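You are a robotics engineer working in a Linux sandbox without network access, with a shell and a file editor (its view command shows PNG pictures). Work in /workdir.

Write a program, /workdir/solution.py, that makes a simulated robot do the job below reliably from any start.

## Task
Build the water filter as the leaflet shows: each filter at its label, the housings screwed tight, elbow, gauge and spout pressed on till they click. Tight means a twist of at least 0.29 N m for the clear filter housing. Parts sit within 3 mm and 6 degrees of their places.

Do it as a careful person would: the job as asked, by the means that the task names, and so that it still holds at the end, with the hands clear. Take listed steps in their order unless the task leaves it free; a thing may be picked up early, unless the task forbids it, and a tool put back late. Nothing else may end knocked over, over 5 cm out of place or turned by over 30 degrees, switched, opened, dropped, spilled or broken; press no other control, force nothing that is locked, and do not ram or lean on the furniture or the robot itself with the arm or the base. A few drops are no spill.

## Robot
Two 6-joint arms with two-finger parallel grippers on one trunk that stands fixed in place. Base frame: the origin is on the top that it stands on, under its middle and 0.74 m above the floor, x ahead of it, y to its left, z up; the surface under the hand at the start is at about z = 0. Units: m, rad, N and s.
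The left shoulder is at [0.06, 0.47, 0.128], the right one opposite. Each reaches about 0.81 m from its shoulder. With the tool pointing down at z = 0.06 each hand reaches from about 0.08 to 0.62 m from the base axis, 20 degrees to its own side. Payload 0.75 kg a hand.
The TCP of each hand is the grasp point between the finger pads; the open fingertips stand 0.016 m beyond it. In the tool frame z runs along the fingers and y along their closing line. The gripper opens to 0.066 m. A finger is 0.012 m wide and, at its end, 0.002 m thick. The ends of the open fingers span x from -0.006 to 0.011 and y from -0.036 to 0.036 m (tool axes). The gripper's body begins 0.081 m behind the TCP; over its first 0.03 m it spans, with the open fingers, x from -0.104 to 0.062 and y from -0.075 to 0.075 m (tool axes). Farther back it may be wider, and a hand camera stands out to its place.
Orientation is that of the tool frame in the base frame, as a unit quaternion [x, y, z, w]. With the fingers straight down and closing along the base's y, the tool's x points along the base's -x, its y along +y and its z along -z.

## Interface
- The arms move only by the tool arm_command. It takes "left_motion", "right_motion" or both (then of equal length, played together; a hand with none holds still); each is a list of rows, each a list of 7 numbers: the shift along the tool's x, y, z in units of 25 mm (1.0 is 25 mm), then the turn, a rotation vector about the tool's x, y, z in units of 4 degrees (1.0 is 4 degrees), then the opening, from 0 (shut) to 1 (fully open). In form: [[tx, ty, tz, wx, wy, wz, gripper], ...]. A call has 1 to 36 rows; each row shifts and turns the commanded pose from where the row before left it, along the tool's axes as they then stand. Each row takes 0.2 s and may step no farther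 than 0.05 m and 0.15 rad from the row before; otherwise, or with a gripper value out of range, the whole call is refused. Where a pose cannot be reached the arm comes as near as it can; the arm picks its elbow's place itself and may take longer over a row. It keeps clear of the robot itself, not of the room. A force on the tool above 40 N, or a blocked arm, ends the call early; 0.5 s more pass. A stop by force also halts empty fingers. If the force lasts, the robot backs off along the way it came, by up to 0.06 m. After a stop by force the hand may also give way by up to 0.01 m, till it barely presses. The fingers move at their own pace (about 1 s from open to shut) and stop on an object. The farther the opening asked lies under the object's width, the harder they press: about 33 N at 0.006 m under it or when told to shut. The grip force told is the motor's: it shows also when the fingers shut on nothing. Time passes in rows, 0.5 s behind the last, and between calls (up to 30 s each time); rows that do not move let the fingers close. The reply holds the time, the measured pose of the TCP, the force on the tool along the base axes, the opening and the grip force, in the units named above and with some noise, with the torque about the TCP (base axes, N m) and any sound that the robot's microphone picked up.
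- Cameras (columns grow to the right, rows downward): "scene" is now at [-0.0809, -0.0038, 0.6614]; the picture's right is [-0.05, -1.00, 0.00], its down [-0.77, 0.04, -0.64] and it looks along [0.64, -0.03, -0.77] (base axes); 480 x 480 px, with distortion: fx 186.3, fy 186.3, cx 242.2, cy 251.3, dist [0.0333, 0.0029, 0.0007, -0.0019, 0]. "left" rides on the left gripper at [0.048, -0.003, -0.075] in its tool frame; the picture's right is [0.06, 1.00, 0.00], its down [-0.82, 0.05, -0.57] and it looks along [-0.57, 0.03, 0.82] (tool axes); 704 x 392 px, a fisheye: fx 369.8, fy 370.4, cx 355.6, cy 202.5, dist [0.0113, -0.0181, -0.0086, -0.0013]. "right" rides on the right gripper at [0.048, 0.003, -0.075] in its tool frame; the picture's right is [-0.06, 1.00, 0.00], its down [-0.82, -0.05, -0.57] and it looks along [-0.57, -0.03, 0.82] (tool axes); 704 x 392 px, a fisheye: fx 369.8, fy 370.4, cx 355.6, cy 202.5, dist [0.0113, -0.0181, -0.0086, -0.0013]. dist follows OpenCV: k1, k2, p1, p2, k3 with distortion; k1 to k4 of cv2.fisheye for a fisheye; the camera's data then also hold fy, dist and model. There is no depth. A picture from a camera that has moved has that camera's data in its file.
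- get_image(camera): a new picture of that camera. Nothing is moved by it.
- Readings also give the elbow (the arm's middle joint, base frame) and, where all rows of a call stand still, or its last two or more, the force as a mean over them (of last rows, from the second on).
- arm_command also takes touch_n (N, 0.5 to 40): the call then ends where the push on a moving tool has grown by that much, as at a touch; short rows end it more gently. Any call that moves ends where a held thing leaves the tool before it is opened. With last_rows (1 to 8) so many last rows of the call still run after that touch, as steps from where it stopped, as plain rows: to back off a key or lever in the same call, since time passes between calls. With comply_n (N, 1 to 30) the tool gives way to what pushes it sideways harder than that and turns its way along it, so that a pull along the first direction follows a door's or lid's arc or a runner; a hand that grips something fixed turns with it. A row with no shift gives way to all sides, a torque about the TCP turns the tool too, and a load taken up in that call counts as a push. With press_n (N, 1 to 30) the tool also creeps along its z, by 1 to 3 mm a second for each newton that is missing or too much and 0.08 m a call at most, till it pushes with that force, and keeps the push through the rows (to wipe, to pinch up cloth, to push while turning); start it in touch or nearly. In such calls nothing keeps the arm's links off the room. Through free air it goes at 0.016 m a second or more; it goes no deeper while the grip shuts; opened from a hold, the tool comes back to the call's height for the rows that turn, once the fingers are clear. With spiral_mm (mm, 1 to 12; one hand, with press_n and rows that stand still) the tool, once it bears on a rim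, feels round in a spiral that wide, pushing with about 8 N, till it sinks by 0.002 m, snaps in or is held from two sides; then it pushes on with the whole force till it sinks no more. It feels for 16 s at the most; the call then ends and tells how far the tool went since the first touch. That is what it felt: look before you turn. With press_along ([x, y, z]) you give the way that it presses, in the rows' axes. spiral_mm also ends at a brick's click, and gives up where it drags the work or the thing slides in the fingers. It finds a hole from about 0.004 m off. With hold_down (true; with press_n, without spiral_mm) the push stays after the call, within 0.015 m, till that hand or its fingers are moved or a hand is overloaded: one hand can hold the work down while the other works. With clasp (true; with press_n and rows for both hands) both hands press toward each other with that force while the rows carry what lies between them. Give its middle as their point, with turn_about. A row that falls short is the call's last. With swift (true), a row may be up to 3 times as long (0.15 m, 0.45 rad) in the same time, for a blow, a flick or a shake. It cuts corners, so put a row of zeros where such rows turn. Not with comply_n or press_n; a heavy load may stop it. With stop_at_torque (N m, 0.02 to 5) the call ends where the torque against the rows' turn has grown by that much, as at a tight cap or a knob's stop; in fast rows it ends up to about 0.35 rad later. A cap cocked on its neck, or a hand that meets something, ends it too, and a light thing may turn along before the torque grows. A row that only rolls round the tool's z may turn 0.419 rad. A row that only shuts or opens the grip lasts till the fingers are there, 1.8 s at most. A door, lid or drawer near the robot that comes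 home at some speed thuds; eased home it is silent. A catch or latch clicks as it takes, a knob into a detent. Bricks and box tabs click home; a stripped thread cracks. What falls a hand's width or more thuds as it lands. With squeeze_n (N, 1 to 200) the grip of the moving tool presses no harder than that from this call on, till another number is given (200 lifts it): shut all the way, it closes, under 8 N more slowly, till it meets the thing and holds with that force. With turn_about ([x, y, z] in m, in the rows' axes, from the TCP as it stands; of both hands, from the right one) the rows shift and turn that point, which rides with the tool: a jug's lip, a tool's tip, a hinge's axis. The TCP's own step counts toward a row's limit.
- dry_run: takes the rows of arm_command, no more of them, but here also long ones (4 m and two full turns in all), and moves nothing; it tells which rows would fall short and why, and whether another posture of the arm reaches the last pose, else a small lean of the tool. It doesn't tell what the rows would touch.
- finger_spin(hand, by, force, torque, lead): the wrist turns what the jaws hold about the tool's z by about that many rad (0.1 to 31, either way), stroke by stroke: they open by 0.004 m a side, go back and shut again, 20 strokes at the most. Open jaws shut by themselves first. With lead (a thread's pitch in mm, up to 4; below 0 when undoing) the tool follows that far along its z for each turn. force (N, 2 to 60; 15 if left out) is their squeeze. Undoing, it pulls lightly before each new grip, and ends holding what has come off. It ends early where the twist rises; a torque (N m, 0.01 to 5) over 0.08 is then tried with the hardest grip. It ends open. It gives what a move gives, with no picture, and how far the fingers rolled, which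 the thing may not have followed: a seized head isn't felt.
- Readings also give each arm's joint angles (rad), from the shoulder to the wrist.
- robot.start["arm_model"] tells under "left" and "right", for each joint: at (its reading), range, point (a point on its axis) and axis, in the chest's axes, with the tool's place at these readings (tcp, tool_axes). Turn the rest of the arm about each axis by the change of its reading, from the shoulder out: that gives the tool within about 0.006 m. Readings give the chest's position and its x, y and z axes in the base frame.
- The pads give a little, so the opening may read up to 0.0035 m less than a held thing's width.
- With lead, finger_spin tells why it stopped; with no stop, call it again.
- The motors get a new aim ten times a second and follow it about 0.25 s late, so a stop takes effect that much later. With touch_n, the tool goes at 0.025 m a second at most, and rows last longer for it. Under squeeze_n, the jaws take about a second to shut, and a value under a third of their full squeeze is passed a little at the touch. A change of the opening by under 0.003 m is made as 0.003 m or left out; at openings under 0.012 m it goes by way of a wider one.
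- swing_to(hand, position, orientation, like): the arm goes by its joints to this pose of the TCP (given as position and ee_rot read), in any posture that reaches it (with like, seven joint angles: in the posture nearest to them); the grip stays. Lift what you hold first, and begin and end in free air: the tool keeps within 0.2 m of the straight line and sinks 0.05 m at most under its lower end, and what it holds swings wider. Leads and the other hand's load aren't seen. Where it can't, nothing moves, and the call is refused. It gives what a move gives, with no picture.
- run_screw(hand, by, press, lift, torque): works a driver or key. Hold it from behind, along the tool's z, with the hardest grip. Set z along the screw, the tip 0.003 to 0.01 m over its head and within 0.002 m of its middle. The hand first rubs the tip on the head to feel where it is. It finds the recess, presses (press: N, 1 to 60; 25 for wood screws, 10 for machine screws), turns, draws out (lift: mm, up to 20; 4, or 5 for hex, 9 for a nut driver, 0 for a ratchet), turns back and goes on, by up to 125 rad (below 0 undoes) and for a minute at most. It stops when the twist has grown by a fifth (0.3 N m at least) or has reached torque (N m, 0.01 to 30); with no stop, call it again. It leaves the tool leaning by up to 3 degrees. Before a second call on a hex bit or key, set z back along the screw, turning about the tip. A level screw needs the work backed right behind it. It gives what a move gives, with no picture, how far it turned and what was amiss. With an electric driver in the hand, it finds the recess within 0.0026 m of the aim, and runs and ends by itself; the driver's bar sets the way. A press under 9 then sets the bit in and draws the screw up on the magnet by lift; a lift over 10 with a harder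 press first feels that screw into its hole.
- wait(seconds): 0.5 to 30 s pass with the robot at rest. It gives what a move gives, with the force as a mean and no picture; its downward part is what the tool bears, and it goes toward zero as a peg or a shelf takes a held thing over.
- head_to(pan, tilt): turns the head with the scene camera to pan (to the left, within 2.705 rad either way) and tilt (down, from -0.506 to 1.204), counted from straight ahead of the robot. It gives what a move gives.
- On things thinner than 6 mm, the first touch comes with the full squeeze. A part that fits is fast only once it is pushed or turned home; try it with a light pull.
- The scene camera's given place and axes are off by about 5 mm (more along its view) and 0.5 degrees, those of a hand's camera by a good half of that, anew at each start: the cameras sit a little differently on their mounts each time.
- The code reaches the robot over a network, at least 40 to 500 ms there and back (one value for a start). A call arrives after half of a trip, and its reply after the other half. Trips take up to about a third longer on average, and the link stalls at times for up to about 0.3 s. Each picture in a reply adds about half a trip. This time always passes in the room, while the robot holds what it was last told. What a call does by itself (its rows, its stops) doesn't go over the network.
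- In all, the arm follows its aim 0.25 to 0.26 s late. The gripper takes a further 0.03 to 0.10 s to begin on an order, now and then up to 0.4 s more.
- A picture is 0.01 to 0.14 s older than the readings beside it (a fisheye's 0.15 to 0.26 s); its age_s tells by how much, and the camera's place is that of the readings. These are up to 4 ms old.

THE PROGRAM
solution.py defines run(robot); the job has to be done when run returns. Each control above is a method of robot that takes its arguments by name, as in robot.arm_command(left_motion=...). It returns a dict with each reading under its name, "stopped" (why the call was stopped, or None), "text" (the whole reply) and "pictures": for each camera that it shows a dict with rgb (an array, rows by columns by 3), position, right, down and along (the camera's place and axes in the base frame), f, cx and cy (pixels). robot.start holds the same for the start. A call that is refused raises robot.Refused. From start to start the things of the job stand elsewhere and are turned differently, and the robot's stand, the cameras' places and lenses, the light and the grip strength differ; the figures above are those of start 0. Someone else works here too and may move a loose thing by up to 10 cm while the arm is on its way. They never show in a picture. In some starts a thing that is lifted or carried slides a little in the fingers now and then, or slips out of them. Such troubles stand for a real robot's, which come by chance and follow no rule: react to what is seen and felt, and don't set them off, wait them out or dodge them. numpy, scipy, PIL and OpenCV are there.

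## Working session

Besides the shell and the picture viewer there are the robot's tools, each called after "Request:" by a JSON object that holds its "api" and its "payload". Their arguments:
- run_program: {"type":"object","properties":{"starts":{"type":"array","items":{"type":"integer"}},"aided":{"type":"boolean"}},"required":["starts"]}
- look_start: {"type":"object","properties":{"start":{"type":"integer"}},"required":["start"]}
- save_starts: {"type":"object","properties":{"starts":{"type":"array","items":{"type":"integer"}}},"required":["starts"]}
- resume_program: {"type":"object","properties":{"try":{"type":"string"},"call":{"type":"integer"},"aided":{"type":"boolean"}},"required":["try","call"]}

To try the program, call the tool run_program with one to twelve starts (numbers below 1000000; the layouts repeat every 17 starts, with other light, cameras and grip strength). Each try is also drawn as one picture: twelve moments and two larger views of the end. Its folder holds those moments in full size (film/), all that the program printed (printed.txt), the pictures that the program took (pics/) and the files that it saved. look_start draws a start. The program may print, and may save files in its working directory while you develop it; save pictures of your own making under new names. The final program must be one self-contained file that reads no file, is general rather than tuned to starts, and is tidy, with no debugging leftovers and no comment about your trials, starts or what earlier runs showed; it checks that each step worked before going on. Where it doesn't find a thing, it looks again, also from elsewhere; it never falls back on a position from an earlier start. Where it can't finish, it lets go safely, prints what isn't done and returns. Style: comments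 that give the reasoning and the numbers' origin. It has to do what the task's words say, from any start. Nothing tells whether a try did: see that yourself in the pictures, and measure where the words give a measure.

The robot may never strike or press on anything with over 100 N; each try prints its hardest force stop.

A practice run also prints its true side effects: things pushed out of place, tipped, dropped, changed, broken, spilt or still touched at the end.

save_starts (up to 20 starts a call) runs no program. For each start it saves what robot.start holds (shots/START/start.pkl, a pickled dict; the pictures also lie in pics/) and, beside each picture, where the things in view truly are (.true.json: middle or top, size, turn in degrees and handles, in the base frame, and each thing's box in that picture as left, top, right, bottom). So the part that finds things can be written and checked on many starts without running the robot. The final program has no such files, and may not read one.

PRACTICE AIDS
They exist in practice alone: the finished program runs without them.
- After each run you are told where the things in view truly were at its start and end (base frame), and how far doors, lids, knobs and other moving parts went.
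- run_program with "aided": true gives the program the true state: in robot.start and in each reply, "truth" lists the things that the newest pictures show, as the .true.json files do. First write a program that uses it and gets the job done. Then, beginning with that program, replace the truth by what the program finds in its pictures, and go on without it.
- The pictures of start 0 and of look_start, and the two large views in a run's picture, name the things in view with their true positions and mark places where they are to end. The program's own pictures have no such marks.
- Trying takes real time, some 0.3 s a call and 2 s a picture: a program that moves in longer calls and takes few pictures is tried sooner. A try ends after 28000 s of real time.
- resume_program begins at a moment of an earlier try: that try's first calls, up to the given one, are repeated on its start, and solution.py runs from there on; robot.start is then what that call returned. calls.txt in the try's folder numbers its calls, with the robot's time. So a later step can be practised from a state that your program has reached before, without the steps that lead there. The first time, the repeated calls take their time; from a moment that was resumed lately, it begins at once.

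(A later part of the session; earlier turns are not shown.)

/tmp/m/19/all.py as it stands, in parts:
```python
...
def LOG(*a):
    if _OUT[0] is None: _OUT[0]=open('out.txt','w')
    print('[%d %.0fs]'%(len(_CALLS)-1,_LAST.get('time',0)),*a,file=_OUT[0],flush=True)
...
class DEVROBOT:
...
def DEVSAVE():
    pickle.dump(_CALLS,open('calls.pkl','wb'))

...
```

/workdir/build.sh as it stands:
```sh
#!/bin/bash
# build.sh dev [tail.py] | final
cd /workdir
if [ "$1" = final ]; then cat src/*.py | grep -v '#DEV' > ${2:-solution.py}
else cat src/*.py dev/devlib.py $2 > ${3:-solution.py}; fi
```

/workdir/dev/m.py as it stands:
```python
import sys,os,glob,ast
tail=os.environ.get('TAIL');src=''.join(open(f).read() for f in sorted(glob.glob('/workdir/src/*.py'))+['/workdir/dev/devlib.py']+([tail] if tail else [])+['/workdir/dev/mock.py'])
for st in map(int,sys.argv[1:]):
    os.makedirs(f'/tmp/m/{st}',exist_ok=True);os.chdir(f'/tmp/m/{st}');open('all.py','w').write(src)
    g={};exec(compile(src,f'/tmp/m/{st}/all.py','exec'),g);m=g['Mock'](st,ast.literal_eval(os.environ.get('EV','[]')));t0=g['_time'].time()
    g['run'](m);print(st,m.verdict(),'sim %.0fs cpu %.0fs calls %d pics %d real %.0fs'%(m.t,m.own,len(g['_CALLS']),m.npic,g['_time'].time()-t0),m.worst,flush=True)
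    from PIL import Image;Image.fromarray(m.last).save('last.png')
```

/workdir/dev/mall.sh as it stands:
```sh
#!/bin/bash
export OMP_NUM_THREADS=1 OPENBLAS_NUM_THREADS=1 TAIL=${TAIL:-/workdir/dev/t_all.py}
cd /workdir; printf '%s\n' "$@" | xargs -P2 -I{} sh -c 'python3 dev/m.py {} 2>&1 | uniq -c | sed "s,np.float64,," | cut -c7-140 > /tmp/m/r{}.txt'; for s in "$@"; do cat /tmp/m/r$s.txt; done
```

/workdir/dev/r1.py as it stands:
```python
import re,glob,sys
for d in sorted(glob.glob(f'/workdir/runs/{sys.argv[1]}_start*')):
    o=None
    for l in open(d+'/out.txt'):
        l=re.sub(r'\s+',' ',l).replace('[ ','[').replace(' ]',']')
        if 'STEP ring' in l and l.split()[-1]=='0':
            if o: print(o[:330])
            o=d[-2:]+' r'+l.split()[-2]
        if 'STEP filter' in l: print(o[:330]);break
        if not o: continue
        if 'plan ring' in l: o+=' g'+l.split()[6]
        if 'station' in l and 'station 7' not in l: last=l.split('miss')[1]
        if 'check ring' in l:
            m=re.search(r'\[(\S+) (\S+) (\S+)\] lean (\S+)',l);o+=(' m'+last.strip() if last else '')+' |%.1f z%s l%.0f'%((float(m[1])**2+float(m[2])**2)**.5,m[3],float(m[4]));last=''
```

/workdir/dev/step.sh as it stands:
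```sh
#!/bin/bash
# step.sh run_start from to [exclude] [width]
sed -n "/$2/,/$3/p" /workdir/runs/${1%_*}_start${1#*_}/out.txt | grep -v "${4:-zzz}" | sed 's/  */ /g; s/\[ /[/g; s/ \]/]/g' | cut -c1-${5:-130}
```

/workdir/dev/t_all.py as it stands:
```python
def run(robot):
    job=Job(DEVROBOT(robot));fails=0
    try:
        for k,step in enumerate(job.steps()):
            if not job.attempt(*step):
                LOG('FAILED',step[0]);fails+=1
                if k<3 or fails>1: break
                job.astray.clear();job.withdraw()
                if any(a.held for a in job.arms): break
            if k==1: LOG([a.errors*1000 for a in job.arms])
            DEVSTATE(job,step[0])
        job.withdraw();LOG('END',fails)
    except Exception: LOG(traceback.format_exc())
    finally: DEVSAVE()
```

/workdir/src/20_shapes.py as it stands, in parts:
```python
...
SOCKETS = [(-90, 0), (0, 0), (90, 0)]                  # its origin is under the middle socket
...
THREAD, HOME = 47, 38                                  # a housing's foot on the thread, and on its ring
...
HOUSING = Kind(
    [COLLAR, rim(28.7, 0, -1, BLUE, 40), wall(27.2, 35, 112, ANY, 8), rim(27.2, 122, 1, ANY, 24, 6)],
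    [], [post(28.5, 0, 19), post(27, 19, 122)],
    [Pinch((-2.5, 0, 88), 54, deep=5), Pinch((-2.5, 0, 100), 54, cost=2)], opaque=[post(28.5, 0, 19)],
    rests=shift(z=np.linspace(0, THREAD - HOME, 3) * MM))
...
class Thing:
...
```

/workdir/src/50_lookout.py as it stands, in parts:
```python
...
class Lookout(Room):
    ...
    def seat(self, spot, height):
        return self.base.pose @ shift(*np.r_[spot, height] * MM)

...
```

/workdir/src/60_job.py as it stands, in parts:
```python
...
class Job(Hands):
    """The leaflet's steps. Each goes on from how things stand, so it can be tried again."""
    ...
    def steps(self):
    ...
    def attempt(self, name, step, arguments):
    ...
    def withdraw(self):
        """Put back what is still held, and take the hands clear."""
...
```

```bash
cd /workdir && time dev/mall.sh 0 2 4 6 7 8 9 10 15 16 1 3 && grep -h "TROUBLE\|FAILED\|Error\|CLOSE\|RELAY" /tmp/m/{0,2,4,6,7,8,9,10,15,16,1,3}/out.txt | cut -c1-150 | head -50
```

```text
1 0 OK sim 1100s cpu 35s calls 661 pics 151 real 53s ((0.0022), 'base')
1 2 OK sim 1088s cpu 35s calls 679 pics 161 real 56s ((0.0018), 'base')
1 4 OK sim 1070s cpu 33s calls 648 pics 145 real 50s ((0.0033), 'base')
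1 6 OK sim 1045s cpu 34s calls 648 pics 151 real 51s ((0.0027), 'base')
1 7 OK sim 1057s cpu 35s calls 674 pics 165 real 54s ((0.0015), 'base')
1 8 OK sim 987s cpu 33s calls 609 pics 142 real 50s ((0.0023), 'base')
1 9 OK sim 986s cpu 34s calls 620 pics 143 real 52s ((0.003), 'base')
1 10 OK sim 960s cpu 32s calls 599 pics 143 real 50s ((0.0029), 'base')
1 15 OK sim 1127s cpu 36s calls 704 pics 157 real 56s ((0.0028), 'base')
1 16 OK sim 1069s cpu 40s calls 670 pics 156 real 60s ((0.0029), 'housing')
1 1 OK sim 1091s cpu 41s calls 672 pics 153 real 63s ((0.0018), 'base')
1 3 OK sim 1106s cpu 40s calls 660 pics 145 real 62s ((0.0023), 'base')
[520 864s]  plan elbow right grip 4 0 turn 18 RELAY [200.  40.   0.] [ inf 13.7  inf  inf 11.3 12.   inf  inf 11.1 12.4  inf  inf 11.2 12. ]
[570 948s]  plan gauge right grip 0 10 turn 22 RELAY [200.  40.   0.] [inf inf inf inf 7.4 inf inf inf 7.4 inf inf inf 7.5 inf]
[512 832s]  plan elbow right grip 4 0 turn 16 RELAY [120.  20.   0.] [ inf 18.3  inf  inf  8.5  inf  inf  inf  9.   inf  inf  inf 10.   inf]
[565 919s]  plan gauge right grip 0 16 turn 17 RELAY [120.  20.   0.] [inf inf inf inf 7.5 inf inf inf 8.4 inf inf inf 9.5 inf]
[518 824s]  plan elbow right grip 4 0 turn 19 RELAY [160.  60.   0.] [inf inf inf inf 8.1 inf inf inf 7.8 inf inf inf 8.9 inf]
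[567 905s]  plan gauge right grip 0 9 turn 23 RELAY [160.  60.   0.] [inf inf inf inf 7.5 inf inf inf 7.5 inf inf inf 8.4 inf]
[146 239s] MOCK CLOSE right base 1.5
[565 913s]  plan spout right grip 0 -9 turn 9 RELAY [350.   0. 200.] [inf inf inf 8.8 inf 8.4]
[574 928s]  plan spout right grip 0 -9 turn 18 RELAY [250.   0. 200.] [ inf  inf  inf 11.4  inf 13.5]
[541 863s]  plan elbow right grip 4 0 turn 21 RELAY [160. -80.   0.] [ inf 17.2  inf  inf  8.5 23.6  inf  inf  8.1 23.2  inf  inf  8.2 23.3]
[435 692s]  plan housing left grip 0 19 turn 0 RELAY [140.  80.   0.] [inf inf inf 8.4 inf inf inf 8.3 inf inf inf 8.3 inf inf]
[534 863s]  plan elbow right grip 0 0 turn 21 RELAY [160.   0.   0.] [inf inf inf inf 7.8 inf inf inf 7.8 inf inf inf 7.8 inf]
[588 952s]  plan gauge right grip 0 8 turn 23 RELAY [160.   0.   0.] [ inf  7.9  inf  inf  6.9 10.9  inf  inf  7.  11.   inf  inf  7.1 11. ]
[417 674s]  plan housing left grip 0 21 turn 0 RELAY [160.   0.   0.] [inf inf inf 6.5 inf inf inf 7.  inf inf inf 7.4 inf inf]
[516 853s]  plan elbow right grip 2 0 turn 16 RELAY [140. -80.   0.] [ inf  inf  inf  inf 10.3  inf  inf  inf 10.6  inf  inf  inf 10.2  inf]
[571 957s]  plan gauge right grip 0 10 turn 0 RELAY [160.   0.   0.] [ inf  8.5  inf  inf  7.  11.1  inf  inf  7.  11.   inf  inf  7.1 11. ]
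real	5m36.155s
user	10m51.697s
sys	0m4.185s
```

```bash
cd /workdir && cat > dev/t_part.py <<'E'
def run(robot):
    job=Job(DEVROBOT(robot));fails=0
    try:
        for k,step in enumerate(job.steps()):
            if k>2 and not step[0].startswith(PARTS): continue
            if k>11 and len(job.things)==16:
                for spot in SOCKETS:
                    g=Thing('ghost',copy.copy(HOUSING),job.seat(spot,HOME));g.kind.opaque=[];job.things.append(g);job.mounted.add(g)
            if not job.attempt(*step):
                LOG('FAILED',step[0]);fails+=1
                if k<3 or fails>1: break
                job.astray.clear();job.withdraw()
                if any(a.held for a in job.arms): break
        job.withdraw();LOG('END',fails)
    except Exception: LOG(traceback.format_exc())
    finally: DEVSAVE()
TRIES=3
E
(cat dev/t_part.py; echo "PARTS=('ring','spout')") > /tmp/tp.py; TAIL=/tmp/tp.py dev/mall.sh 7 16; tail -3 /tmp/m/7/out.txt; ./build.sh dev /tmp/tp.py
```

```text
1 7 BAD ['sediment', 'carbon', 'resin', 'housing', 'housing', 'housing', 'elbow', 'gauge'] sim 391s cpu 23s calls 252 pics 71 real 33s
1 16 BAD ['sediment', 'carbon', 'resin', 'housing', 'housing', 'housing', 'elbow', 'gauge'] sim 446s cpu 26s calls 300 pics 88 real 37
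[249 382s]     neck 104
[249 382s]    inspect 2 onbase spout 0.90 at [169.7   0.3  33.5] lean 0.4 yaw -0.4 ERR [-0.3  0.3 -0.5] -0.3
[251 391s] END 0
```

Request:
{"api": "run_program", "payload": {"starts": [19,24,25,26,27,15,33,21,29,31], "aided": true}}

```text
start 19: the program ran to its end; ended at 323 s after 247 calls; force stops 0; side effects: none; picture: runs/021_start19/film.png
truly, at the start (base frame, m): filter base middle [0.295, -0.054, 0.034], turned -13.0 degrees; sealing ring middle [0.254, 0.307, 0.014], turned -94.0 degrees; white sediment filter middle [0.363, -0.263, 0.054], turned 51.0 degrees; sealing ring middle [0.344, 0.3, 0.014], turned -94.0 degrees; black carbon filter middle [0.475, -0.281, 0.054], turned -89.0 degrees; sealing ring middle [0.434, 0.293, 0.014], turned -94.0 degrees; orange resin filter middle [0.283, -0.266, 0.054], turned 48.0 degrees; clear filter housing middle [0.262, 0.402, 0.065], turned -94.0 degrees; clear filter housing middle [0.351, 0.395, 0.065], turned -94.0 degrees; clear filter housing middle [0.441, 0.388, 0.065], turned -94.0 degrees; inlet elbow middle [0.291, -0.376, 0.022], turned -89.0 degrees; pressure gauge middle [0.356, -0.376, 0.022], turned -89.0 degrees; swan neck spout middle [0.483, -0.379, 0.098], turned 91.0 degrees; grey tray middle [0.385, -0.33, 0.01], turned -89.0 degrees; water filter leaflet middle [0.624, 0.016, 0.133], turned -90.0 degrees; grey tray middle [0.348, 0.348, 0.007], turned -94.0 degrees
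truly, at the end (base frame, m): filter base middle [0.295, -0.054, 0.034], turned -13.0 degrees; sealing ring middle [0.21, -0.023, 0.036], turned -30.0 degrees; white sediment filter middle [0.361, -0.262, 0.054], turned 51.0 degrees; sealing ring middle [0.386, -0.061, 0.036], turned 163.0 degrees; black carbon filter middle [0.473, -0.281, 0.054], turned -90.0 degrees; sealing ring middle [0.297, -0.042, 0.036], turned -121.0 degrees; orange resin filter middle [0.281, -0.265, 0.054], turned 48.0 degrees; clear filter housing middle [0.262, 0.403, 0.065], turned -95.0 degrees; clear filter housing middle [0.352, 0.396, 0.065], turned -95.0 degrees; clear filter housing middle [0.441, 0.389, 0.065], turned -95.0 degrees; inlet elbow middle [0.289, -0.375, 0.022], turned -90.0 degrees; pressure gauge middle [0.354, -0.375, 0.022], turned -90.0 degrees; swan neck spout middle [0.456, -0.111, 0.129], turned -13.0 degrees; grey tray middle [0.348, 0.348, 0.007], turned -95.0 degrees; grey tray middle [0.384, -0.33, 0.01], turned -90.0 degrees; folded teal t-shirt middle [0.184, 0.771, 0.03], turned -89.0 degrees

start 24: the program ran to its end; ended at 654 s after 405 calls; force stops 0; side effects: none; picture: runs/021_start24/film.png
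truly, at the start (base frame, m): filter base middle [0.295, -0.066, 0.034], turned 11.0 degrees; sealing ring middle [0.269, 0.302, 0.014], turned -91.0 degrees; white sediment filter middle [0.369, -0.291, 0.054], turned -87.0 degrees; sealing ring middle [0.359, 0.3, 0.014], turned -91.0 degrees; black carbon filter middle [0.459, -0.286, 0.054], turned -87.0 degrees; sealing ring middle [0.449, 0.299, 0.014], turned -91.0 degrees; orange resin filter middle [0.303, -0.306, 0.054], turned -16.0 degrees; clear filter housing middle [0.27, 0.398, 0.065], turned -91.0 degrees; clear filter housing middle [0.36, 0.396, 0.065], turned -91.0 degrees; clear filter housing middle [0.45, 0.395, 0.065], turned -91.0 degrees; inlet elbow middle [0.279, -0.388, 0.022], turned -87.0 degrees; pressure gauge middle [0.344, -0.386, 0.022], turned -87.0 degrees; swan neck spout middle [0.472, -0.383, 0.098], turned 93.0 degrees; grey tray middle [0.372, -0.339, 0.01], turned -87.0 degrees; grey tray middle [0.36, 0.348, 0.007], turned -91.0 degrees; water filter leaflet middle [0.63, 0.01, 0.133], turned -90.0 degrees
truly, at the end (base frame, m): filter base middle [0.293, -0.061, 0.034], turned 9.0 degrees; sealing ring middle [0.38, -0.034, 0.036], turned -138.0 degrees; white sediment filter middle [0.369, -0.291, 0.054], turned -87.0 degrees; sealing ring middle [0.291, -0.049, 0.036], turned -139.0 degrees; black carbon filter middle [0.458, -0.286, 0.054], turned -87.0 degrees; sealing ring middle [0.179, -0.051, 0.053], turned 167.0 degrees; orange resin filter middle [0.302, -0.306, 0.054], turned -17.0 degrees; clear filter housing middle [0.272, 0.393, 0.065], turned -90.0 degrees; clear filter housing middle [0.362, 0.392, 0.065], turned -90.0 degrees; clear filter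 housing middle [0.452, 0.392, 0.065], turned -90.0 degrees; inlet elbow middle [0.279, -0.388, 0.022], turned -87.0 degrees; pressure gauge middle [0.344, -0.386, 0.022], turned -87.0 degrees; swan neck spout middle [0.464, -0.053, 0.129], turned 9.0 degrees; grey tray middle [0.362, 0.344, 0.007], turned -90.0 degrees; grey tray middle [0.371, -0.339, 0.01], turned -87.0 degrees; folded teal t-shirt middle [0.183, 0.771, 0.03], turned -89.0 degrees
ring 1: the ring isn't where it should be
ring 1: the ring isn't where it should be
ring 1: the ring isn't where it should be

start 25: the program ran to its end; ended at 294 s after 207 calls; force stops 0; side effects: none; picture: runs/021_start25/film.png
truly, at the start (base frame, m): filter base middle [0.281, 0.106, 0.034], turned 34.0 degrees; sealing ring middle [0.283, 0.354, 0.014], turned -89.0 degrees; white sediment filter middle [0.368, -0.265, 0.054], turned 88.0 degrees; sealing ring middle [0.373, 0.356, 0.014], turned -89.0 degrees; black carbon filter middle [0.46, -0.241, 0.054], turned -92.0 degrees; sealing ring middle [0.463, 0.357, 0.014], turned -89.0 degrees; orange resin filter middle [0.318, -0.228, 0.054], turned -2.0 degrees; clear filter housing middle [0.281, 0.45, 0.065], turned -89.0 degrees; clear filter housing middle [0.371, 0.452, 0.065], turned -89.0 degrees; clear filter housing middle [0.461, 0.453, 0.065], turned -89.0 degrees; inlet elbow middle [0.272, -0.325, 0.022], turned -92.0 degrees; pressure gauge middle [0.336, -0.329, 0.022], turned -92.0 degrees; swan neck spout middle [0.464, -0.339, 0.098], turned 88.0 degrees; grey tray middle [0.372, 0.404, 0.007], turned -89.0 degrees; grey tray middle [0.368, -0.285, 0.01], turned -92.0 degrees; water filter leaflet middle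 [0.624, 0.049, 0.133], turned -91.0 degrees
truly, at the end (base frame, m): filter base middle [0.281, 0.106, 0.034], turned 34.0 degrees; sealing ring middle [0.201, 0.066, 0.036], turned 142.0 degrees; white sediment filter middle [0.369, -0.265, 0.054], turned 88.0 degrees; sealing ring middle [0.35, 0.166, 0.036], turned 168.0 degrees; black carbon filter middle [0.461, -0.24, 0.054], turned -92.0 degrees; sealing ring middle [0.275, 0.115, 0.036], turned 154.0 degrees; orange resin filter middle [0.318, -0.228, 0.054], turned -2.0 degrees; clear filter housing middle [0.281, 0.45, 0.065], turned -89.0 degrees; clear filter housing middle [0.371, 0.452, 0.065], turned -89.0 degrees; clear filter housing middle [0.461, 0.453, 0.065], turned -89.0 degrees; inlet elbow middle [0.272, -0.325, 0.022], turned -92.0 degrees; pressure gauge middle [0.337, -0.329, 0.022], turned -92.0 degrees; swan neck spout middle [0.435, 0.186, 0.129], turned 38.0 degrees; grey tray middle [0.372, 0.404, 0.007], turned -89.0 degrees; grey tray middle [0.369, -0.285, 0.01], turned -92.0 degrees

start 26: the program ran to its end; ended at 392 s after 301 calls; force stops 1, the hardest at 40 N; side effects: none; picture: runs/021_start26/film.png
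truly, at the start (base frame, m): filter base middle [0.264, 0.016, 0.034], turned 73.0 degrees; sealing ring middle [0.238, 0.307, 0.014], turned -90.0 degrees; white sediment filter middle [0.3, -0.32, 0.054], turned -152.0 degrees; sealing ring middle [0.328, 0.307, 0.014], turned -90.0 degrees; black carbon filter middle [0.42, -0.275, 0.054], turned -86.0 degrees; sealing ring middle [0.418, 0.307, 0.014], turned -90.0 degrees; orange resin filter middle [0.251, -0.275, 0.054], turned -120.0 degrees; clear filter housing middle [0.238, 0.403, 0.065], turned -90.0 degrees; clear filter housing middle [0.328, 0.403, 0.065], turned -90.0 degrees; clear filter housing middle [0.418, 0.403, 0.065], turned -90.0 degrees; inlet elbow middle [0.242, -0.38, 0.022], turned -86.0 degrees; pressure gauge middle [0.307, -0.376, 0.022], turned -86.0 degrees; swan neck spout middle [0.434, -0.372, 0.098], turned 94.0 degrees; grey tray middle [0.333, -0.329, 0.01], turned -86.0 degrees; grey tray middle [0.328, 0.355, 0.007], turned -90.0 degrees; water filter leaflet middle [0.582, 0.047, 0.133], turned -91.0 degrees
truly, at the end (base frame, m): filter base middle [0.264, 0.016, 0.034], turned 73.0 degrees; sealing ring middle [0.253, 0.019, 0.036], turned -135.0 degrees; white sediment filter middle [0.3, -0.32, 0.054], turned -152.0 degrees; sealing ring middle [0.226, -0.067, 0.036], turned 115.0 degrees; black carbon filter middle [0.42, -0.275, 0.054], turned -86.0 degrees; sealing ring middle [0.279, 0.105, 0.036], turned -79.0 degrees; orange resin filter middle [0.251, -0.275, 0.054], turned -120.0 degrees; clear filter housing middle [0.236, 0.4, 0.065], turned -90.0 degrees; clear filter housing middle [0.326, 0.4, 0.065], turned -90.0 degrees; clear filter housing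 middle [0.416, 0.4, 0.065], turned -90.0 degrees; inlet elbow middle [0.242, -0.38, 0.022], turned -86.0 degrees; pressure gauge middle [0.307, -0.376, 0.022], turned -86.0 degrees; swan neck spout middle [0.333, 0.174, 0.129], turned 76.0 degrees; grey tray middle [0.327, 0.352, 0.007], turned -90.0 degrees; grey tray middle [0.333, -0.329, 0.01], turned -86.0 degrees; folded teal t-shirt middle [0.134, 0.771, 0.03], turned -89.0 degrees
spout: the right arm stopped in row 3 (right hand): the force on the tool passed its limit at 40 N (the readings are from after the stop); the commanded pose is now the measured one

start 27: the program ran to its end; ended at 417 s after 251 calls; force stops 0; side effects: none; picture: runs/021_start27/film.png
truly, at the start (base frame, m): filter base middle [0.324, 0.012, 0.034], turned 133.0 degrees; sealing ring middle [0.282, 0.306, 0.014], turned -91.0 degrees; white sediment filter middle [0.33, -0.303, 0.054], turned 3.0 degrees; sealing ring middle [0.372, 0.305, 0.014], turned -91.0 degrees; black carbon filter middle [0.453, -0.273, 0.054], turned -92.0 degrees; sealing ring middle [0.462, 0.303, 0.014], turned -91.0 degrees; orange resin filter middle [0.276, -0.236, 0.054], turned -168.0 degrees; clear filter housing middle [0.283, 0.402, 0.065], turned -91.0 degrees; clear filter housing middle [0.373, 0.4, 0.065], turned -91.0 degrees; clear filter housing middle [0.463, 0.399, 0.065], turned -91.0 degrees; inlet elbow middle [0.264, -0.357, 0.022], turned -92.0 degrees; pressure gauge middle [0.329, -0.361, 0.022], turned -92.0 degrees; swan neck spout middle [0.456, -0.371, 0.098], turned 88.0 degrees; grey tray middle [0.361, -0.317, 0.01], turned -92.0 degrees; water filter leaflet middle [0.623, 0.015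, 0.133], turned -90.0 degrees; grey tray middle [0.373, 0.353, 0.007], turned -91.0 degrees
truly, at the end (base frame, m): filter base middle [0.324, 0.012, 0.034], turned 133.0 degrees; sealing ring middle [0.315, 0.004, 0.036], turned -59.0 degrees; white sediment filter middle [0.33, -0.303, 0.054], turned 3.0 degrees; sealing ring middle [0.377, -0.061, 0.036], turned 71.0 degrees; black carbon filter middle [0.453, -0.273, 0.054], turned -92.0 degrees; sealing ring middle [0.253, 0.069, 0.036], turned 2.0 degrees; orange resin filter middle [0.276, -0.236, 0.054], turned -168.0 degrees; clear filter housing middle [0.283, 0.405, 0.065], turned -91.0 degrees; clear filter housing middle [0.373, 0.404, 0.065], turned -91.0 degrees; clear filter housing middle [0.464, 0.403, 0.065], turned -91.0 degrees; inlet elbow middle [0.264, -0.357, 0.022], turned -92.0 degrees; pressure gauge middle [0.329, -0.361, 0.022], turned -92.0 degrees; swan neck spout middle [0.224, 0.148, 0.129], turned 129.0 degrees; grey tray middle [0.373, 0.356, 0.007], turned -91.0 degrees; grey tray middle [0.361, -0.317, 0.01], turned -92.0 degrees; folded teal t-shirt middle [0.184, 0.771, 0.03], turned -89.0 degrees

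start 15: the program ran to its end; ended at 469 s after 268 calls; force stops 0; side effects: none; picture: runs/021_start15/film.png
truly, at the start (base frame, m): filter base middle [0.304, -0.028, 0.034], turned 2.0 degrees; sealing ring middle [0.27, 0.297, 0.014], turned -88.0 degrees; white sediment filter middle [0.407, -0.241, 0.054], turned -143.0 degrees; sealing ring middle [0.359, 0.3, 0.014], turned -88.0 degrees; black carbon filter middle [0.468, -0.267, 0.054], turned -90.0 degrees; sealing ring middle [0.449, 0.303, 0.014], turned -88.0 degrees; orange resin filter middle [0.288, -0.267, 0.054], turned -90.0 degrees; clear filter housing middle [0.266, 0.393, 0.065], turned -88.0 degrees; clear filter housing middle [0.356, 0.396, 0.065], turned -88.0 degrees; clear filter housing middle [0.446, 0.399, 0.065], turned -88.0 degrees; inlet elbow middle [0.283, -0.359, 0.022], turned -90.0 degrees; pressure gauge middle [0.348, -0.36, 0.022], turned -90.0 degrees; swan neck spout middle [0.475, -0.365, 0.098], turned 90.0 degrees; grey tray middle [0.378, -0.315, 0.01], turned -90.0 degrees; grey tray middle [0.358, 0.348, 0.007], turned -88.0 degrees; water filter leaflet middle [0.623, 0.015, 0.133], turned -90.0 degrees
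truly, at the end (base frame, m): filter base middle [0.304, -0.028, 0.034], turned 2.0 degrees; sealing ring middle [0.214, -0.018, 0.036], turned 125.0 degrees; white sediment filter middle [0.406, -0.241, 0.054], turned -143.0 degrees; sealing ring middle [0.304, -0.015, 0.036], turned -123.0 degrees; black carbon filter middle [0.467, -0.268, 0.054], turned -90.0 degrees; sealing ring middle [0.393, -0.012, 0.036], turned -126.0 degrees; orange resin filter middle [0.287, -0.267, 0.054], turned -90.0 degrees; clear filter housing middle [0.266, 0.393, 0.065], turned -88.0 degrees; clear filter housing middle [0.356, 0.396, 0.065], turned -88.0 degrees; clear filter housing middle [0.446, 0.399, 0.065], turned -88.0 degrees; inlet elbow middle [0.282, -0.359, 0.022], turned -90.0 degrees; pressure gauge middle [0.347, -0.36, 0.022], turned -90.0 degrees; swan neck spout middle [0.474, -0.042, 0.129], turned 2.0 degrees; grey tray middle [0.358, 0.348, 0.007], turned -88.0 degrees; grey tray middle [0.377, -0.315, 0.01], turned -90.0 degrees; folded teal t-shirt middle [0.184, 0.771, 0.03], turned -89.0 degrees

start 33: the program ran to its end; ended at 394 s after 265 calls; force stops 0; side effects: none; picture: runs/021_start33/film.png
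truly, at the start (base frame, m): filter base middle [0.287, 0.018, 0.034], turned -28.0 degrees; sealing ring middle [0.254, 0.301, 0.014], turned -95.0 degrees; white sediment filter middle [0.339, -0.311, 0.054], turned -7.0 degrees; sealing ring middle [0.343, 0.292, 0.014], turned -95.0 degrees; black carbon filter middle [0.463, -0.277, 0.054], turned -85.0 degrees; sealing ring middle [0.433, 0.284, 0.014], turned -95.0 degrees; orange resin filter middle [0.292, -0.192, 0.05], turned -137.0 degrees; clear filter housing middle [0.263, 0.396, 0.065], turned -95.0 degrees; clear filter housing middle [0.352, 0.388, 0.065], turned -95.0 degrees; clear filter housing middle [0.442, 0.379, 0.065], turned -95.0 degrees; inlet elbow middle [0.286, -0.385, 0.022], turned -85.0 degrees; pressure gauge middle [0.351, -0.38, 0.022], turned -85.0 degrees; swan neck spout middle [0.479, -0.374, 0.098], turned 95.0 degrees; grey tray middle [0.348, 0.34, 0.007], turned -95.0 degrees; water filter leaflet middle [0.618, 0.021, 0.133], turned -89.0 degrees; grey tray middle [0.377, -0.333, 0.01], turned -85.0 degrees
truly, at the end (base frame, m): filter base middle [0.287, 0.018, 0.034], turned -28.0 degrees; sealing ring middle [0.373, -0.013, 0.036], turned -180.0 degrees; white sediment filter middle [0.339, -0.311, 0.054], turned -7.0 degrees; sealing ring middle [0.214, 0.071, 0.036], turned 136.0 degrees; black carbon filter middle [0.463, -0.277, 0.054], turned -85.0 degrees; sealing ring middle [0.293, 0.028, 0.036], turned 150.0 degrees; orange resin filter middle [0.292, -0.192, 0.05], turned -137.0 degrees; clear filter housing middle [0.263, 0.396, 0.065], turned -95.0 degrees; clear filter housing middle [0.352, 0.388, 0.065], turned -95.0 degrees; clear filter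 housing middle [0.442, 0.379, 0.065], turned -95.0 degrees; inlet elbow middle [0.286, -0.385, 0.022], turned -85.0 degrees; pressure gauge middle [0.351, -0.38, 0.022], turned -85.0 degrees; swan neck spout middle [0.428, -0.079, 0.129], turned -29.0 degrees; grey tray middle [0.348, 0.34, 0.007], turned -95.0 degrees; grey tray middle [0.377, -0.333, 0.01], turned -85.0 degrees; folded teal t-shirt middle [0.184, 0.771, 0.03], turned -89.0 degrees

start 21: the program ran to its end; ended at 536 s after 341 calls; force stops 0; side effects: none; picture: runs/021_start21/film.png
truly, at the start (base frame, m): filter base middle [0.285, 0.022, 0.034], turned -141.0 degrees; sealing ring middle [0.285, 0.311, 0.014], turned -91.0 degrees; white sediment filter middle [0.399, -0.303, 0.054], turned -94.0 degrees; sealing ring middle [0.375, 0.31, 0.014], turned -91.0 degrees; black carbon filter middle [0.468, -0.267, 0.054], turned -90.0 degrees; sealing ring middle [0.465, 0.308, 0.014], turned -91.0 degrees; orange resin filter middle [0.278, -0.297, 0.054], turned 93.0 degrees; clear filter housing middle [0.286, 0.407, 0.065], turned -91.0 degrees; clear filter housing middle [0.376, 0.406, 0.065], turned -91.0 degrees; clear filter housing middle [0.466, 0.404, 0.065], turned -91.0 degrees; inlet elbow middle [0.283, -0.359, 0.022], turned -90.0 degrees; pressure gauge middle [0.348, -0.36, 0.022], turned -90.0 degrees; swan neck spout middle [0.476, -0.365, 0.098], turned 90.0 degrees; grey tray middle [0.376, 0.358, 0.007], turned -91.0 degrees; grey tray middle [0.378, -0.315, 0.01], turned -90.0 degrees; water filter leaflet middle [0.623, 0.015, 0.133], turned -90.0 degrees
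truly, at the end (base frame, m): filter base middle [0.284, 0.025, 0.034], turned -142.0 degrees; sealing ring middle [0.221, -0.041, 0.036], turned 160.0 degrees; white sediment filter middle [0.399, -0.303, 0.054], turned -94.0 degrees; sealing ring middle [0.362, 0.072, 0.036], turned 156.0 degrees; black carbon filter middle [0.468, -0.267, 0.054], turned -90.0 degrees; sealing ring middle [0.292, 0.015, 0.036], turned 126.0 degrees; orange resin filter middle [0.278, -0.297, 0.054], turned 93.0 degrees; clear filter housing middle [0.291, 0.404, 0.065], turned -90.0 degrees; clear filter housing middle [0.381, 0.404, 0.065], turned -90.0 degrees; clear filter housing middle [0.471, 0.404, 0.065], turned -90.0 degrees; inlet elbow middle [0.283, -0.359, 0.022], turned -90.0 degrees; pressure gauge middle [0.348, -0.36, 0.022], turned -90.0 degrees; swan neck spout middle [0.139, -0.064, 0.129], turned -144.0 degrees; grey tray middle [0.381, 0.356, 0.007], turned -90.0 degrees; grey tray middle [0.378, -0.315, 0.01], turned -90.0 degrees; folded teal t-shirt middle [0.183, 0.771, 0.03], turned -89.0 degrees

start 29: the program ran to its end; ended at 520 s after 349 calls; force stops 0; side effects: filter seal2 is still touched; picture: runs/021_start29/film.png
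truly, at the start (base frame, m): filter base middle [0.288, 0.008, 0.034], turned 157.0 degrees; sealing ring middle [0.245, 0.257, 0.014], turned -101.0 degrees; white sediment filter middle [0.396, -0.34, 0.054], turned 142.0 degrees; sealing ring middle [0.333, 0.24, 0.014], turned -101.0 degrees; black carbon filter middle [0.472, -0.326, 0.054], turned -91.0 degrees; sealing ring middle [0.422, 0.224, 0.014], turned -101.0 degrees; orange resin filter middle [0.319, -0.319, 0.054], turned -27.0 degrees; clear filter housing middle [0.263, 0.352, 0.065], turned -101.0 degrees; clear filter housing middle [0.351, 0.335, 0.065], turned -101.0 degrees; clear filter housing middle [0.44, 0.318, 0.065], turned -101.0 degrees; inlet elbow middle [0.285, -0.415, 0.022], turned -91.0 degrees; pressure gauge middle [0.35, -0.417, 0.022], turned -91.0 degrees; swan neck spout middle [0.477, -0.424, 0.098], turned 89.0 degrees; grey tray middle [0.381, -0.372, 0.01], turned -91.0 degrees; grey tray middle [0.342, 0.288, 0.007], turned -101.0 degrees; water filter leaflet middle [0.626, -0.011, 0.133], turned -89.0 degrees
truly, at the end (base frame, m): filter base middle [0.284, 0.002, 0.034], turned 159.0 degrees; sealing ring middle [0.28, -0.01, 0.036], turned -88.0 degrees; white sediment filter middle [0.395, -0.34, 0.054], turned 142.0 degrees; sealing ring middle [0.365, -0.041, 0.036], turned 17.0 degrees; black carbon filter middle [0.471, -0.326, 0.054], turned -91.0 degrees; sealing ring middle [0.295, 0.453, 0.27], turned 62.0 degrees; orange resin filter middle [0.318, -0.319, 0.054], turned -28.0 degrees; clear filter housing middle [0.263, 0.352, 0.065], turned -101.0 degrees; clear filter housing middle [0.351, 0.335, 0.065], turned -101.0 degrees; clear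 filter housing middle [0.44, 0.318, 0.065], turned -101.0 degrees; inlet elbow middle [0.284, -0.414, 0.022], turned -91.0 degrees; pressure gauge middle [0.349, -0.416, 0.022], turned -91.0 degrees; swan neck spout middle [-0.01, 0.094, -0.025], turned -128.0 degrees; grey tray middle [0.38, -0.372, 0.01], turned -91.0 degrees; grey tray middle [0.342, 0.288, 0.007], turned -101.0 degrees; folded teal t-shirt middle [0.184, 0.721, 0.03], turned -89.0 degrees
ring 3: the ring isn't where it should be
ring 3: the ring wasn't found
ring 3: the ring isn't where it should be
spout: the spout isn't where it should be
spout: the spout wasn't found
spout: the spout isn't where it should be

start 31: the program ran to its end; ended at 463 s after 308 calls; force stops 0; side effects: none; picture: runs/021_start31/film.png
truly, at the start (base frame, m): filter base middle [0.349, 0.025, 0.034], turned -92.0 degrees; sealing ring middle [0.288, 0.307, 0.014], turned -90.0 degrees; white sediment filter middle [0.379, -0.301, 0.054], turned -90.0 degrees; sealing ring middle [0.378, 0.307, 0.014], turned -90.0 degrees; black carbon filter middle [0.447, -0.276, 0.054], turned -86.0 degrees; sealing ring middle [0.468, 0.307, 0.014], turned -90.0 degrees; orange resin filter middle [0.274, -0.271, 0.054], turned 148.0 degrees; clear filter housing middle [0.288, 0.403, 0.065], turned -90.0 degrees; clear filter housing middle [0.378, 0.403, 0.065], turned -90.0 degrees; clear filter housing middle [0.468, 0.403, 0.065], turned -90.0 degrees; inlet elbow middle [0.269, -0.382, 0.022], turned -86.0 degrees; pressure gauge middle [0.334, -0.378, 0.022], turned -86.0 degrees; swan neck spout middle [0.461, -0.373, 0.098], turned 94.0 degrees; grey tray middle [0.36, -0.331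, 0.01], turned -86.0 degrees; grey tray middle [0.378, 0.355, 0.007], turned -90.0 degrees; water filter leaflet middle [0.603, 0.011, 0.133], turned -89.0 degrees
truly, at the end (base frame, m): filter base middle [0.349, 0.025, 0.034], turned -92.0 degrees; sealing ring middle [0.361, 0.024, 0.036], turned -151.0 degrees; white sediment filter middle [0.379, -0.301, 0.054], turned -90.0 degrees; sealing ring middle [0.364, 0.115, 0.036], turned -129.0 degrees; black carbon filter middle [0.447, -0.276, 0.054], turned -86.0 degrees; sealing ring middle [0.357, -0.065, 0.036], turned 179.0 degrees; orange resin filter middle [0.274, -0.271, 0.054], turned 148.0 degrees; clear filter housing middle [0.285, 0.406, 0.065], turned -90.0 degrees; clear filter housing middle [0.376, 0.407, 0.065], turned -90.0 degrees; clear filter housing middle [0.466, 0.407, 0.065], turned -90.0 degrees; inlet elbow middle [0.269, -0.382, 0.022], turned -86.0 degrees; pressure gauge middle [0.334, -0.378, 0.022], turned -86.0 degrees; swan neck spout middle [0.322, -0.144, 0.129], turned -93.0 degrees; grey tray middle [0.376, 0.358, 0.007], turned -90.0 degrees; grey tray middle [0.36, -0.331, 0.01], turned -86.0 degrees; folded teal t-shirt middle [0.184, 0.771, 0.03], turned -89.0 degrees
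```

```bash
cd /workdir; python3 dev/r1.py 021 | sed 's/  */ /g' | cut -c1-200; sed -i "s/if 'STEP filter' in l:/if 'STEP filter' in l or 'STEP spout' in l or 'END' in l:/" dev/r1.py; python3 dev/r1.py 021 | grep r3 | cut -c1-200; dev/step.sh 021_24 "STEP ring 1 0" "STEP ring 1 1" "register\|face" 150
```

```text
15 r1 g0 m[-0.8 0.4 -1.8] |0.4 z9.6 l14 |0.8 z0.2 l0
15 r2 g0 m[-0.8 -0.1 -0.1] |0.7 z0.3 l0
19 r1 g5 m[-0.4 -0.7 1.3] |0.6 z0.1 l0
19 r2 g0 m[0.3 0.2 0.6] |0.3 z0.4 l0
21 r1 g0 m[0.3 -0.3 0.5] |0.9 z0.4 l0
21 r2 g0 m[-0.2 -0.7 -1.1] |0.3 z9.7 l16 |0.2 z0.4 l0
24 r1 g0 m[5.7 1.7 -0.1] |0.1 z9.6 l19 g2
24 r2 g0 m[-0.3 0.4 -1.5] |0.4 z9.2 l16 |0.8 z0.4 l0
25 r1 g0 m[-0.2 -0.4 -0.] |0.6 z0.1 l1
25 r2 g0 m[0.3 0.3 -0.8] |0.4 z0.1 l1
26 r1 g0 m[-0.7 0.6 0.1] |0.5 z9.2 l16 |0.5 z0.4 l0
26 r2 g0 m[0.2 -0.4 -0.2] |0.8 z0.1 l0
27 r1 g6 m[-0.3 -0.2 -0.1] |0.3 z0.2 l0
27 r2 g0 m[0.3 -0.1 -1.5] |0.6 z0.4 l1
29 r1 g6 m[0.3 -0.4 -0.4] |0.4 z0.4 l1
29 r2 g0 m[0.5 0.3 0.1] |0.6 z0.4 l1
31 r1 g5 m[0. -0.6 -0.7] |0.3 z10.2 l15 |0.5 z0.2 l0
31 r2 g0 m[0.7 0.2 -0.] |0.4 z9.2 l14 |0.7 z0.7 l1
33 r1 g0 m[-0.2 -0.2 -1.] |0.6 z0.3 l0
33 r2 g0 m[-0.2 0.4 0.] |0.7 z0.2 l0
15 r3 g0 m[-0.1 0.1 -0.6] |0.2 z0.2 l0
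19 r3 g7 m[0.3 0.3 -0.9] |0.6 z0.2 l0
21 r3 g5 m[0.4 -0.1 -1.6] |0.2 z10.4 l19 |0.3 z9. l15 |0.6 z0.4 l0
24 r3 g1 m[-0.6 0.1 -1.3] |0.8 z0.3 l0
25 r3 g0 m[-0.6 0.5 -0.5] |0.9 z0.7 l1
26 r3 g0 m[-0.1 0.1 -1.4] |0.6 z8.1 l14 |1.0 z0.3 l1
27 r3 g0 m[0.4 -0.6 1.5] |0.4 z9. l17 |0.6 z0.5 l0
29 r3 g0 m[0.3 -0.3 -1.5] |0.7 z10.8 l22 |1.4 z11. l22
31 r3 g1 m[-0.6 -0.2 -0.2] |0.2 z9.5 l13 |0.4 z0.4 l0
33 r3 g0 m[-0.5 0.3 -0.] |0.4 z10. l18 |0.8 z0.5 l0
[42 109s] STEP ring 1 0
[42 109s] plan ring left grip 0 18 turn 14 [3.6 inf]
[44 114s] inspect 1 ring 0.90 at [452. 304. 11.2] lean 0.3 ERR [0.7 -0.2 -0.8]
[47 120s] creep [0.5 1.6 2.3] sup 1.9 bend 1.61 [10.6 5.]
[48 121s] creep [0.6 2.3 0.3] sup 1.6 bend 1.61 [10.6 4.9]
[49 122s] creep [-0.8 -0.6 -1.] sup 1.2 bend 1.61 [8.2 4.1]
[50 123s] gripped gap 4.5 32.9 [-1.1 0.4 1.1]
[55 136s] inspect 2 onbase ring 0.75 at [-90.5 2. 94.7] lean 1.8 ERR [0.6 0.4 0.7] tilt 2
[55 136s] creep [-0.9 2. 22.7] sup 2.4 bend 0.68 [10.6 5.]
[56 140s] creep [1.9 -1.4 -0.8] sup 2.0 bend 0.70 [-3.5 5.]
[57 141s] creep [-1.4 0.3 -9.8] sup 1.5 bend 0.73 [-14.2 5.]
[58 143s] creep [-2.3 -0. -3.5] sup -2.1 bend 0.73 [-14.2 0.1]
[59 144s] creep [0.4 -1.7 5.6] sup 0.7 bend 0.72 [-7.3 2.]
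[60 145s] creep [0.4 0.7 2.7] sup 0.2 bend 0.73 [14.1 4.2]
[61 146s] creep [1. -0.2 1.7] sup 0.6 bend 0.73 [14.1 -0.1]
[62 148s] creep [0.9 0.1 0.3] sup -0.4 bend 0.73 [14.1 -5.]
[63 149s] creep [0.8 0.6 0.] sup -1.0 bend 0.73 [13.6 -3.8]
[64 150s] creep [-0.5 1. -0.5] sup -1.8 bend 0.73 [5.4 2.7]
[65 151s] creep [-0.5 -0. -0.3] sup -0.4 bend 0.73 [-5.6 2.7]
[67 151s] inspect 2 onbase ring 0.87 at [-90.7 0.3 71.7] lean 0.2 ERR [0.6 -0.4 -0.3]
[67 151s] station 72 miss [-0.7 0.1 -0.3]
[67 151s] creep [-0.8 0.2 8.7] sup -0.4 bend 0.73 [-5.6 2.7]
[68 154s] creep [-0.7 0. 1.9] sup 0.8 bend 0.74 [10. 5.]
[69 155s] creep [-0.4 -0. -0.9] sup 0.1 bend 0.75 [-10.9 3.3]
[69 155s] creep [-0.4 0. 5.1] sup 0.1 bend 0.75 [-10.9 3.3]
[70 156s] creep [-1.4 0.3 0.2] sup 5.9 bend 0.76 [12.4 5.]
[71 157s] creep [-1.2 0.1 0.3] sup 2.6 bend 0.75 [-3.6 5.]
[72 159s] creep [0.4 -1.4 0.2] sup 1.2 bend 0.75 [-14.1 5.]
[73 160s] creep [0.2 -1.2 0.3] sup 2.4 bend 0.76 [-12.7 3.]
[74 161s] creep [0.5 -0.4 0.3] sup 1.2 bend 0.76 [11.3 -5.]
[75 162s] creep [0. 2.4 -1.3] sup -0.7 bend 0.76 [14.1 -5.]
[76 163s] creep [0. 2.2 -2.4] sup -0.9 bend 0.76 [10.7 -5.]
[77 164s] creep [2. -0.5 0.3] sup -1.5 bend 0.75 [-14.1 -1.9]
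[78 165s] creep [0.9 -0.3 -0.] sup 1.0 bend 0.76 [-12.6 1.8]
[79 166s] creep [-2.9 -0.1 0.5] sup -1.7 bend 0.76 [9.9 -5.]
[80 167s] creep [-3.9 -0.6 0.4] sup -0.7 bend 0.76 [14.1 -5.]
[81 168s] creep [-0.9 -0.2 0.2] sup -1.0 bend 0.76 [14.1 -5.]
[83 168s] inspect 2 onbase ring 0.76 at [-90.9 -0.5 57.2] lean 0.2 ERR [0.5 -0.1 0.2] tilt 1
[83 168s] station 57 miss [-0.8 -0.6 0.2]
[83 168s] creep [-0.8 -0.6 0.2] sup -1.0 bend 0.76 [14.1 -5.]
[84 171s] creep [-0.4 -0.9 0.3] sup 0.9 bend 0.76 [3.4 5.]
[85 172s] creep [3.5 0.2 0.5] sup 1.3 bend 0.75 [-14.1 5.]
[86 173s] creep [3.4 0.5 0.] sup 1.4 bend 0.76 [-14.1 5.]
[87 174s] creep [1. 0.2 -0.8] sup 1.1 bend 0.76 [-14.1 5.]
[88 175s] creep [0.8 0.5 -0.7] sup -0.3 bend 0.77 [-13.8 1.9]
[89 176s] creep [-0.2 1.2 -0.4] sup -2.6 bend 0.76 [-9.5 -5.]
[90 178s] creep [-0.2 0.6 0.] sup -2.4 bend 0.77 [-8.7 -5.]
[92 178s] inspect 2 onbase ring 0.56 at [-90.2 0.8 57.1] lean 0.7 ERR [2.1 -0.1 0.1]
[95 182s] inspect 2 onbase ring 0.78 at [-91.8 -0.1 59.] lean 0.8 ERR [0.6 0. -0.] tilt 1
[95 182s] station 57 miss [-1.7 -0.5 2.]
[95 182s] creep [-1.7 -0.5 2.] sup -0.9 bend 0.76 [-8.7 -5.]
[96 184s] creep [-2.2 -0.3 1.4] sup 0.4 bend 0.76 [14.1 -5.]
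[97 186s] creep [-1.7 0.1 0.8] sup 0.6 bend 0.76 [14.1 -5.]
[98 187s] creep [-1.7 -0. 0.7] sup 3.8 bend 0.75 [14. -5.]
[99 188s] creep [-1.7 0.1 0.6] sup 11.1 bend 0.74 [8.6 5.]
[100 189s] ease [225.3 -48.5 69.] sup 2.4
[102 189s] inspect 2 onbase ring 0.35 at [-91.8 0.4 55.] lean 0.5 ERR [-7.6 0.1 -2.] tilt 1
[105 194s] inspect 2 onbase ring 0.79 at [-84.1 0.5 56.9] lean 1.1 ERR [0.1 0.3 -0.1]
[105 194s] station 57 miss [5.7 1.7 -0.1]
[105 194s] creep [5.7 1.7 -0.1] sup -0.2 bend 0.74 [-7.2 -1.7]
[106 197s] creep [1.7 0.6 -4.8] sup 3.1 bend 0.76 [-14.1 5.]
[107 198s] creep [0.6 1.8 -4.5] sup 1.6 bend 0.77 [-14.1 -5.]
[108 200s] creep [-0.2 2.3 -4.2] sup -0.3 bend 0.77 [-14.1 5.]
[109 201s] creep [-1.9 2.8 0.7] sup 0.9 bend 0.78 [-11.9 3.6]
[110 202s] creep [-2. 2.4 0.9] sup -1.6 bend 0.78 [14. -5.]
[111 203s] creep [0.2 -1.6 0.8] sup -2.1 bend 0.76 [14. -5.]
[116 209s] inspect 2 onbase ring 0.92 at [-90.1 0. 43.6] lean 18.6 ERR [-0.6 0.7 -0.4] tilt 18
[116 209s] check ring [-0.1 0. 9.6] lean 18.6
[116 209s] reach over ring right 0 13
[120 219s] inspect 2 onbase ring 0.89 at [-90.1 0.1 43.7] lean 17.7 ERR [-0.6 0.8 -0.3] tilt 18
[122 224s] creep [0.5 1.5 3.8] sup 1.5 bend 1.43 [11.1 5.]
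[123 226s] creep [0.2 0.4 0.2] sup 2.7 bend 1.44 [11.1 5.]
[123 226s] creep [0.2 0.4 18.7] sup 2.7 bend 1.44 [11.1 5.]
[124 227s] creep [0. 0.5 6.4] sup 2.2 bend 1.46 [10.4 5.]
[125 229s] creep [1. -0. 1.5] sup 9.9 bend 1.47 [10.2 5.]
[126 230s] ease [205.3 -68.9 68.5] sup 5.1
[127 231s] ease [205.4 -67.5 68.4] sup 3.7
[128 232s] creep [4. -1.8 -5.2] sup 2.7 bend 1.47 [-4.1 -7.5]
[129 234s] creep [4.4 -2.2 -4.5] sup -2.0 bend 1.47 [-11.1 -5.]
[130 235s] creep [4.1 -3.8 -1.2] sup -3.3 bend 1.47 [-10.7 -5.]
[131 236s] creep [4. -3.6 -0.5] sup -5.8 bend 1.47 [-3.3 -5.]
[132 238s] creep [3.9 -2.2 -1.4] sup -5.4 bend 1.46 [6.7 -3.3]
[133 239s] creep [3.8 -2.1 -1.3] sup -4.2 bend 1.46 [-11.1 5.]
[134 240s] creep [3.1 -0.7 -1.6] sup -4.6 bend 1.46 [-11.1 5.]
[135 242s] creep [2.5 -1.1 -1.2] sup -5.2 bend 1.47 [-11.1 4.4]
[136 243s] creep [0.9 -1.1 0.3] sup -6.0 bend 1.47 [-8.5 -1.4]
[137 244s] creep [0.5 -0.8 0.8] sup -5.5 bend 1.47 [11.1 -5.]
[138 245s] creep [0.3 -0.3 23.2] sup -3.9 bend 1.47 [11.7 -4.8]
[139 246s] creep [-0.4 1.9 21.9] sup -2.0 bend 1.47 [11.1 5.]
[140 248s] creep [-1.6 2.2 17.1] sup -2.1 bend 1.47 [11.1 -5.]
[141 249s] creep [-1.4 3.3 15.9] sup 8.6 bend 1.47 [11.1 5.]
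[142 250s] creep [-1.4 3.5 15.6] sup 17.2 bend 1.48 [11.1 5.]
[143 251s] ease [202.6 -66.1 66.6] sup 7.2
[144 252s] ease [202.6 -66.2 66.5] sup 4.8
[145 254s] ease [202.5 -66.2 66.6] sup 0.5
[150 258s] inspect 2 onbase ring 0.56 at [-88.1 0.2 36.5] lean 5.0 ERR [23.9 -15.6 -14.5] tilt 39
[153 263s] inspect 2 onbase ring 0.51 at [-89.6 -2.3 29.3] lean 3.0 ERR [22.5 -18.1 -21.7] tilt 39
[156 266s] inspect 2 onbase ring 0.41 at [-88.2 -3.7 33.7] lean 2.2 ERR [23.8 -19.5 -17.3] tilt 39
[156 266s] TROUBLE the ring isn't where it should be
[156 266s] STEP ring 1 1
```

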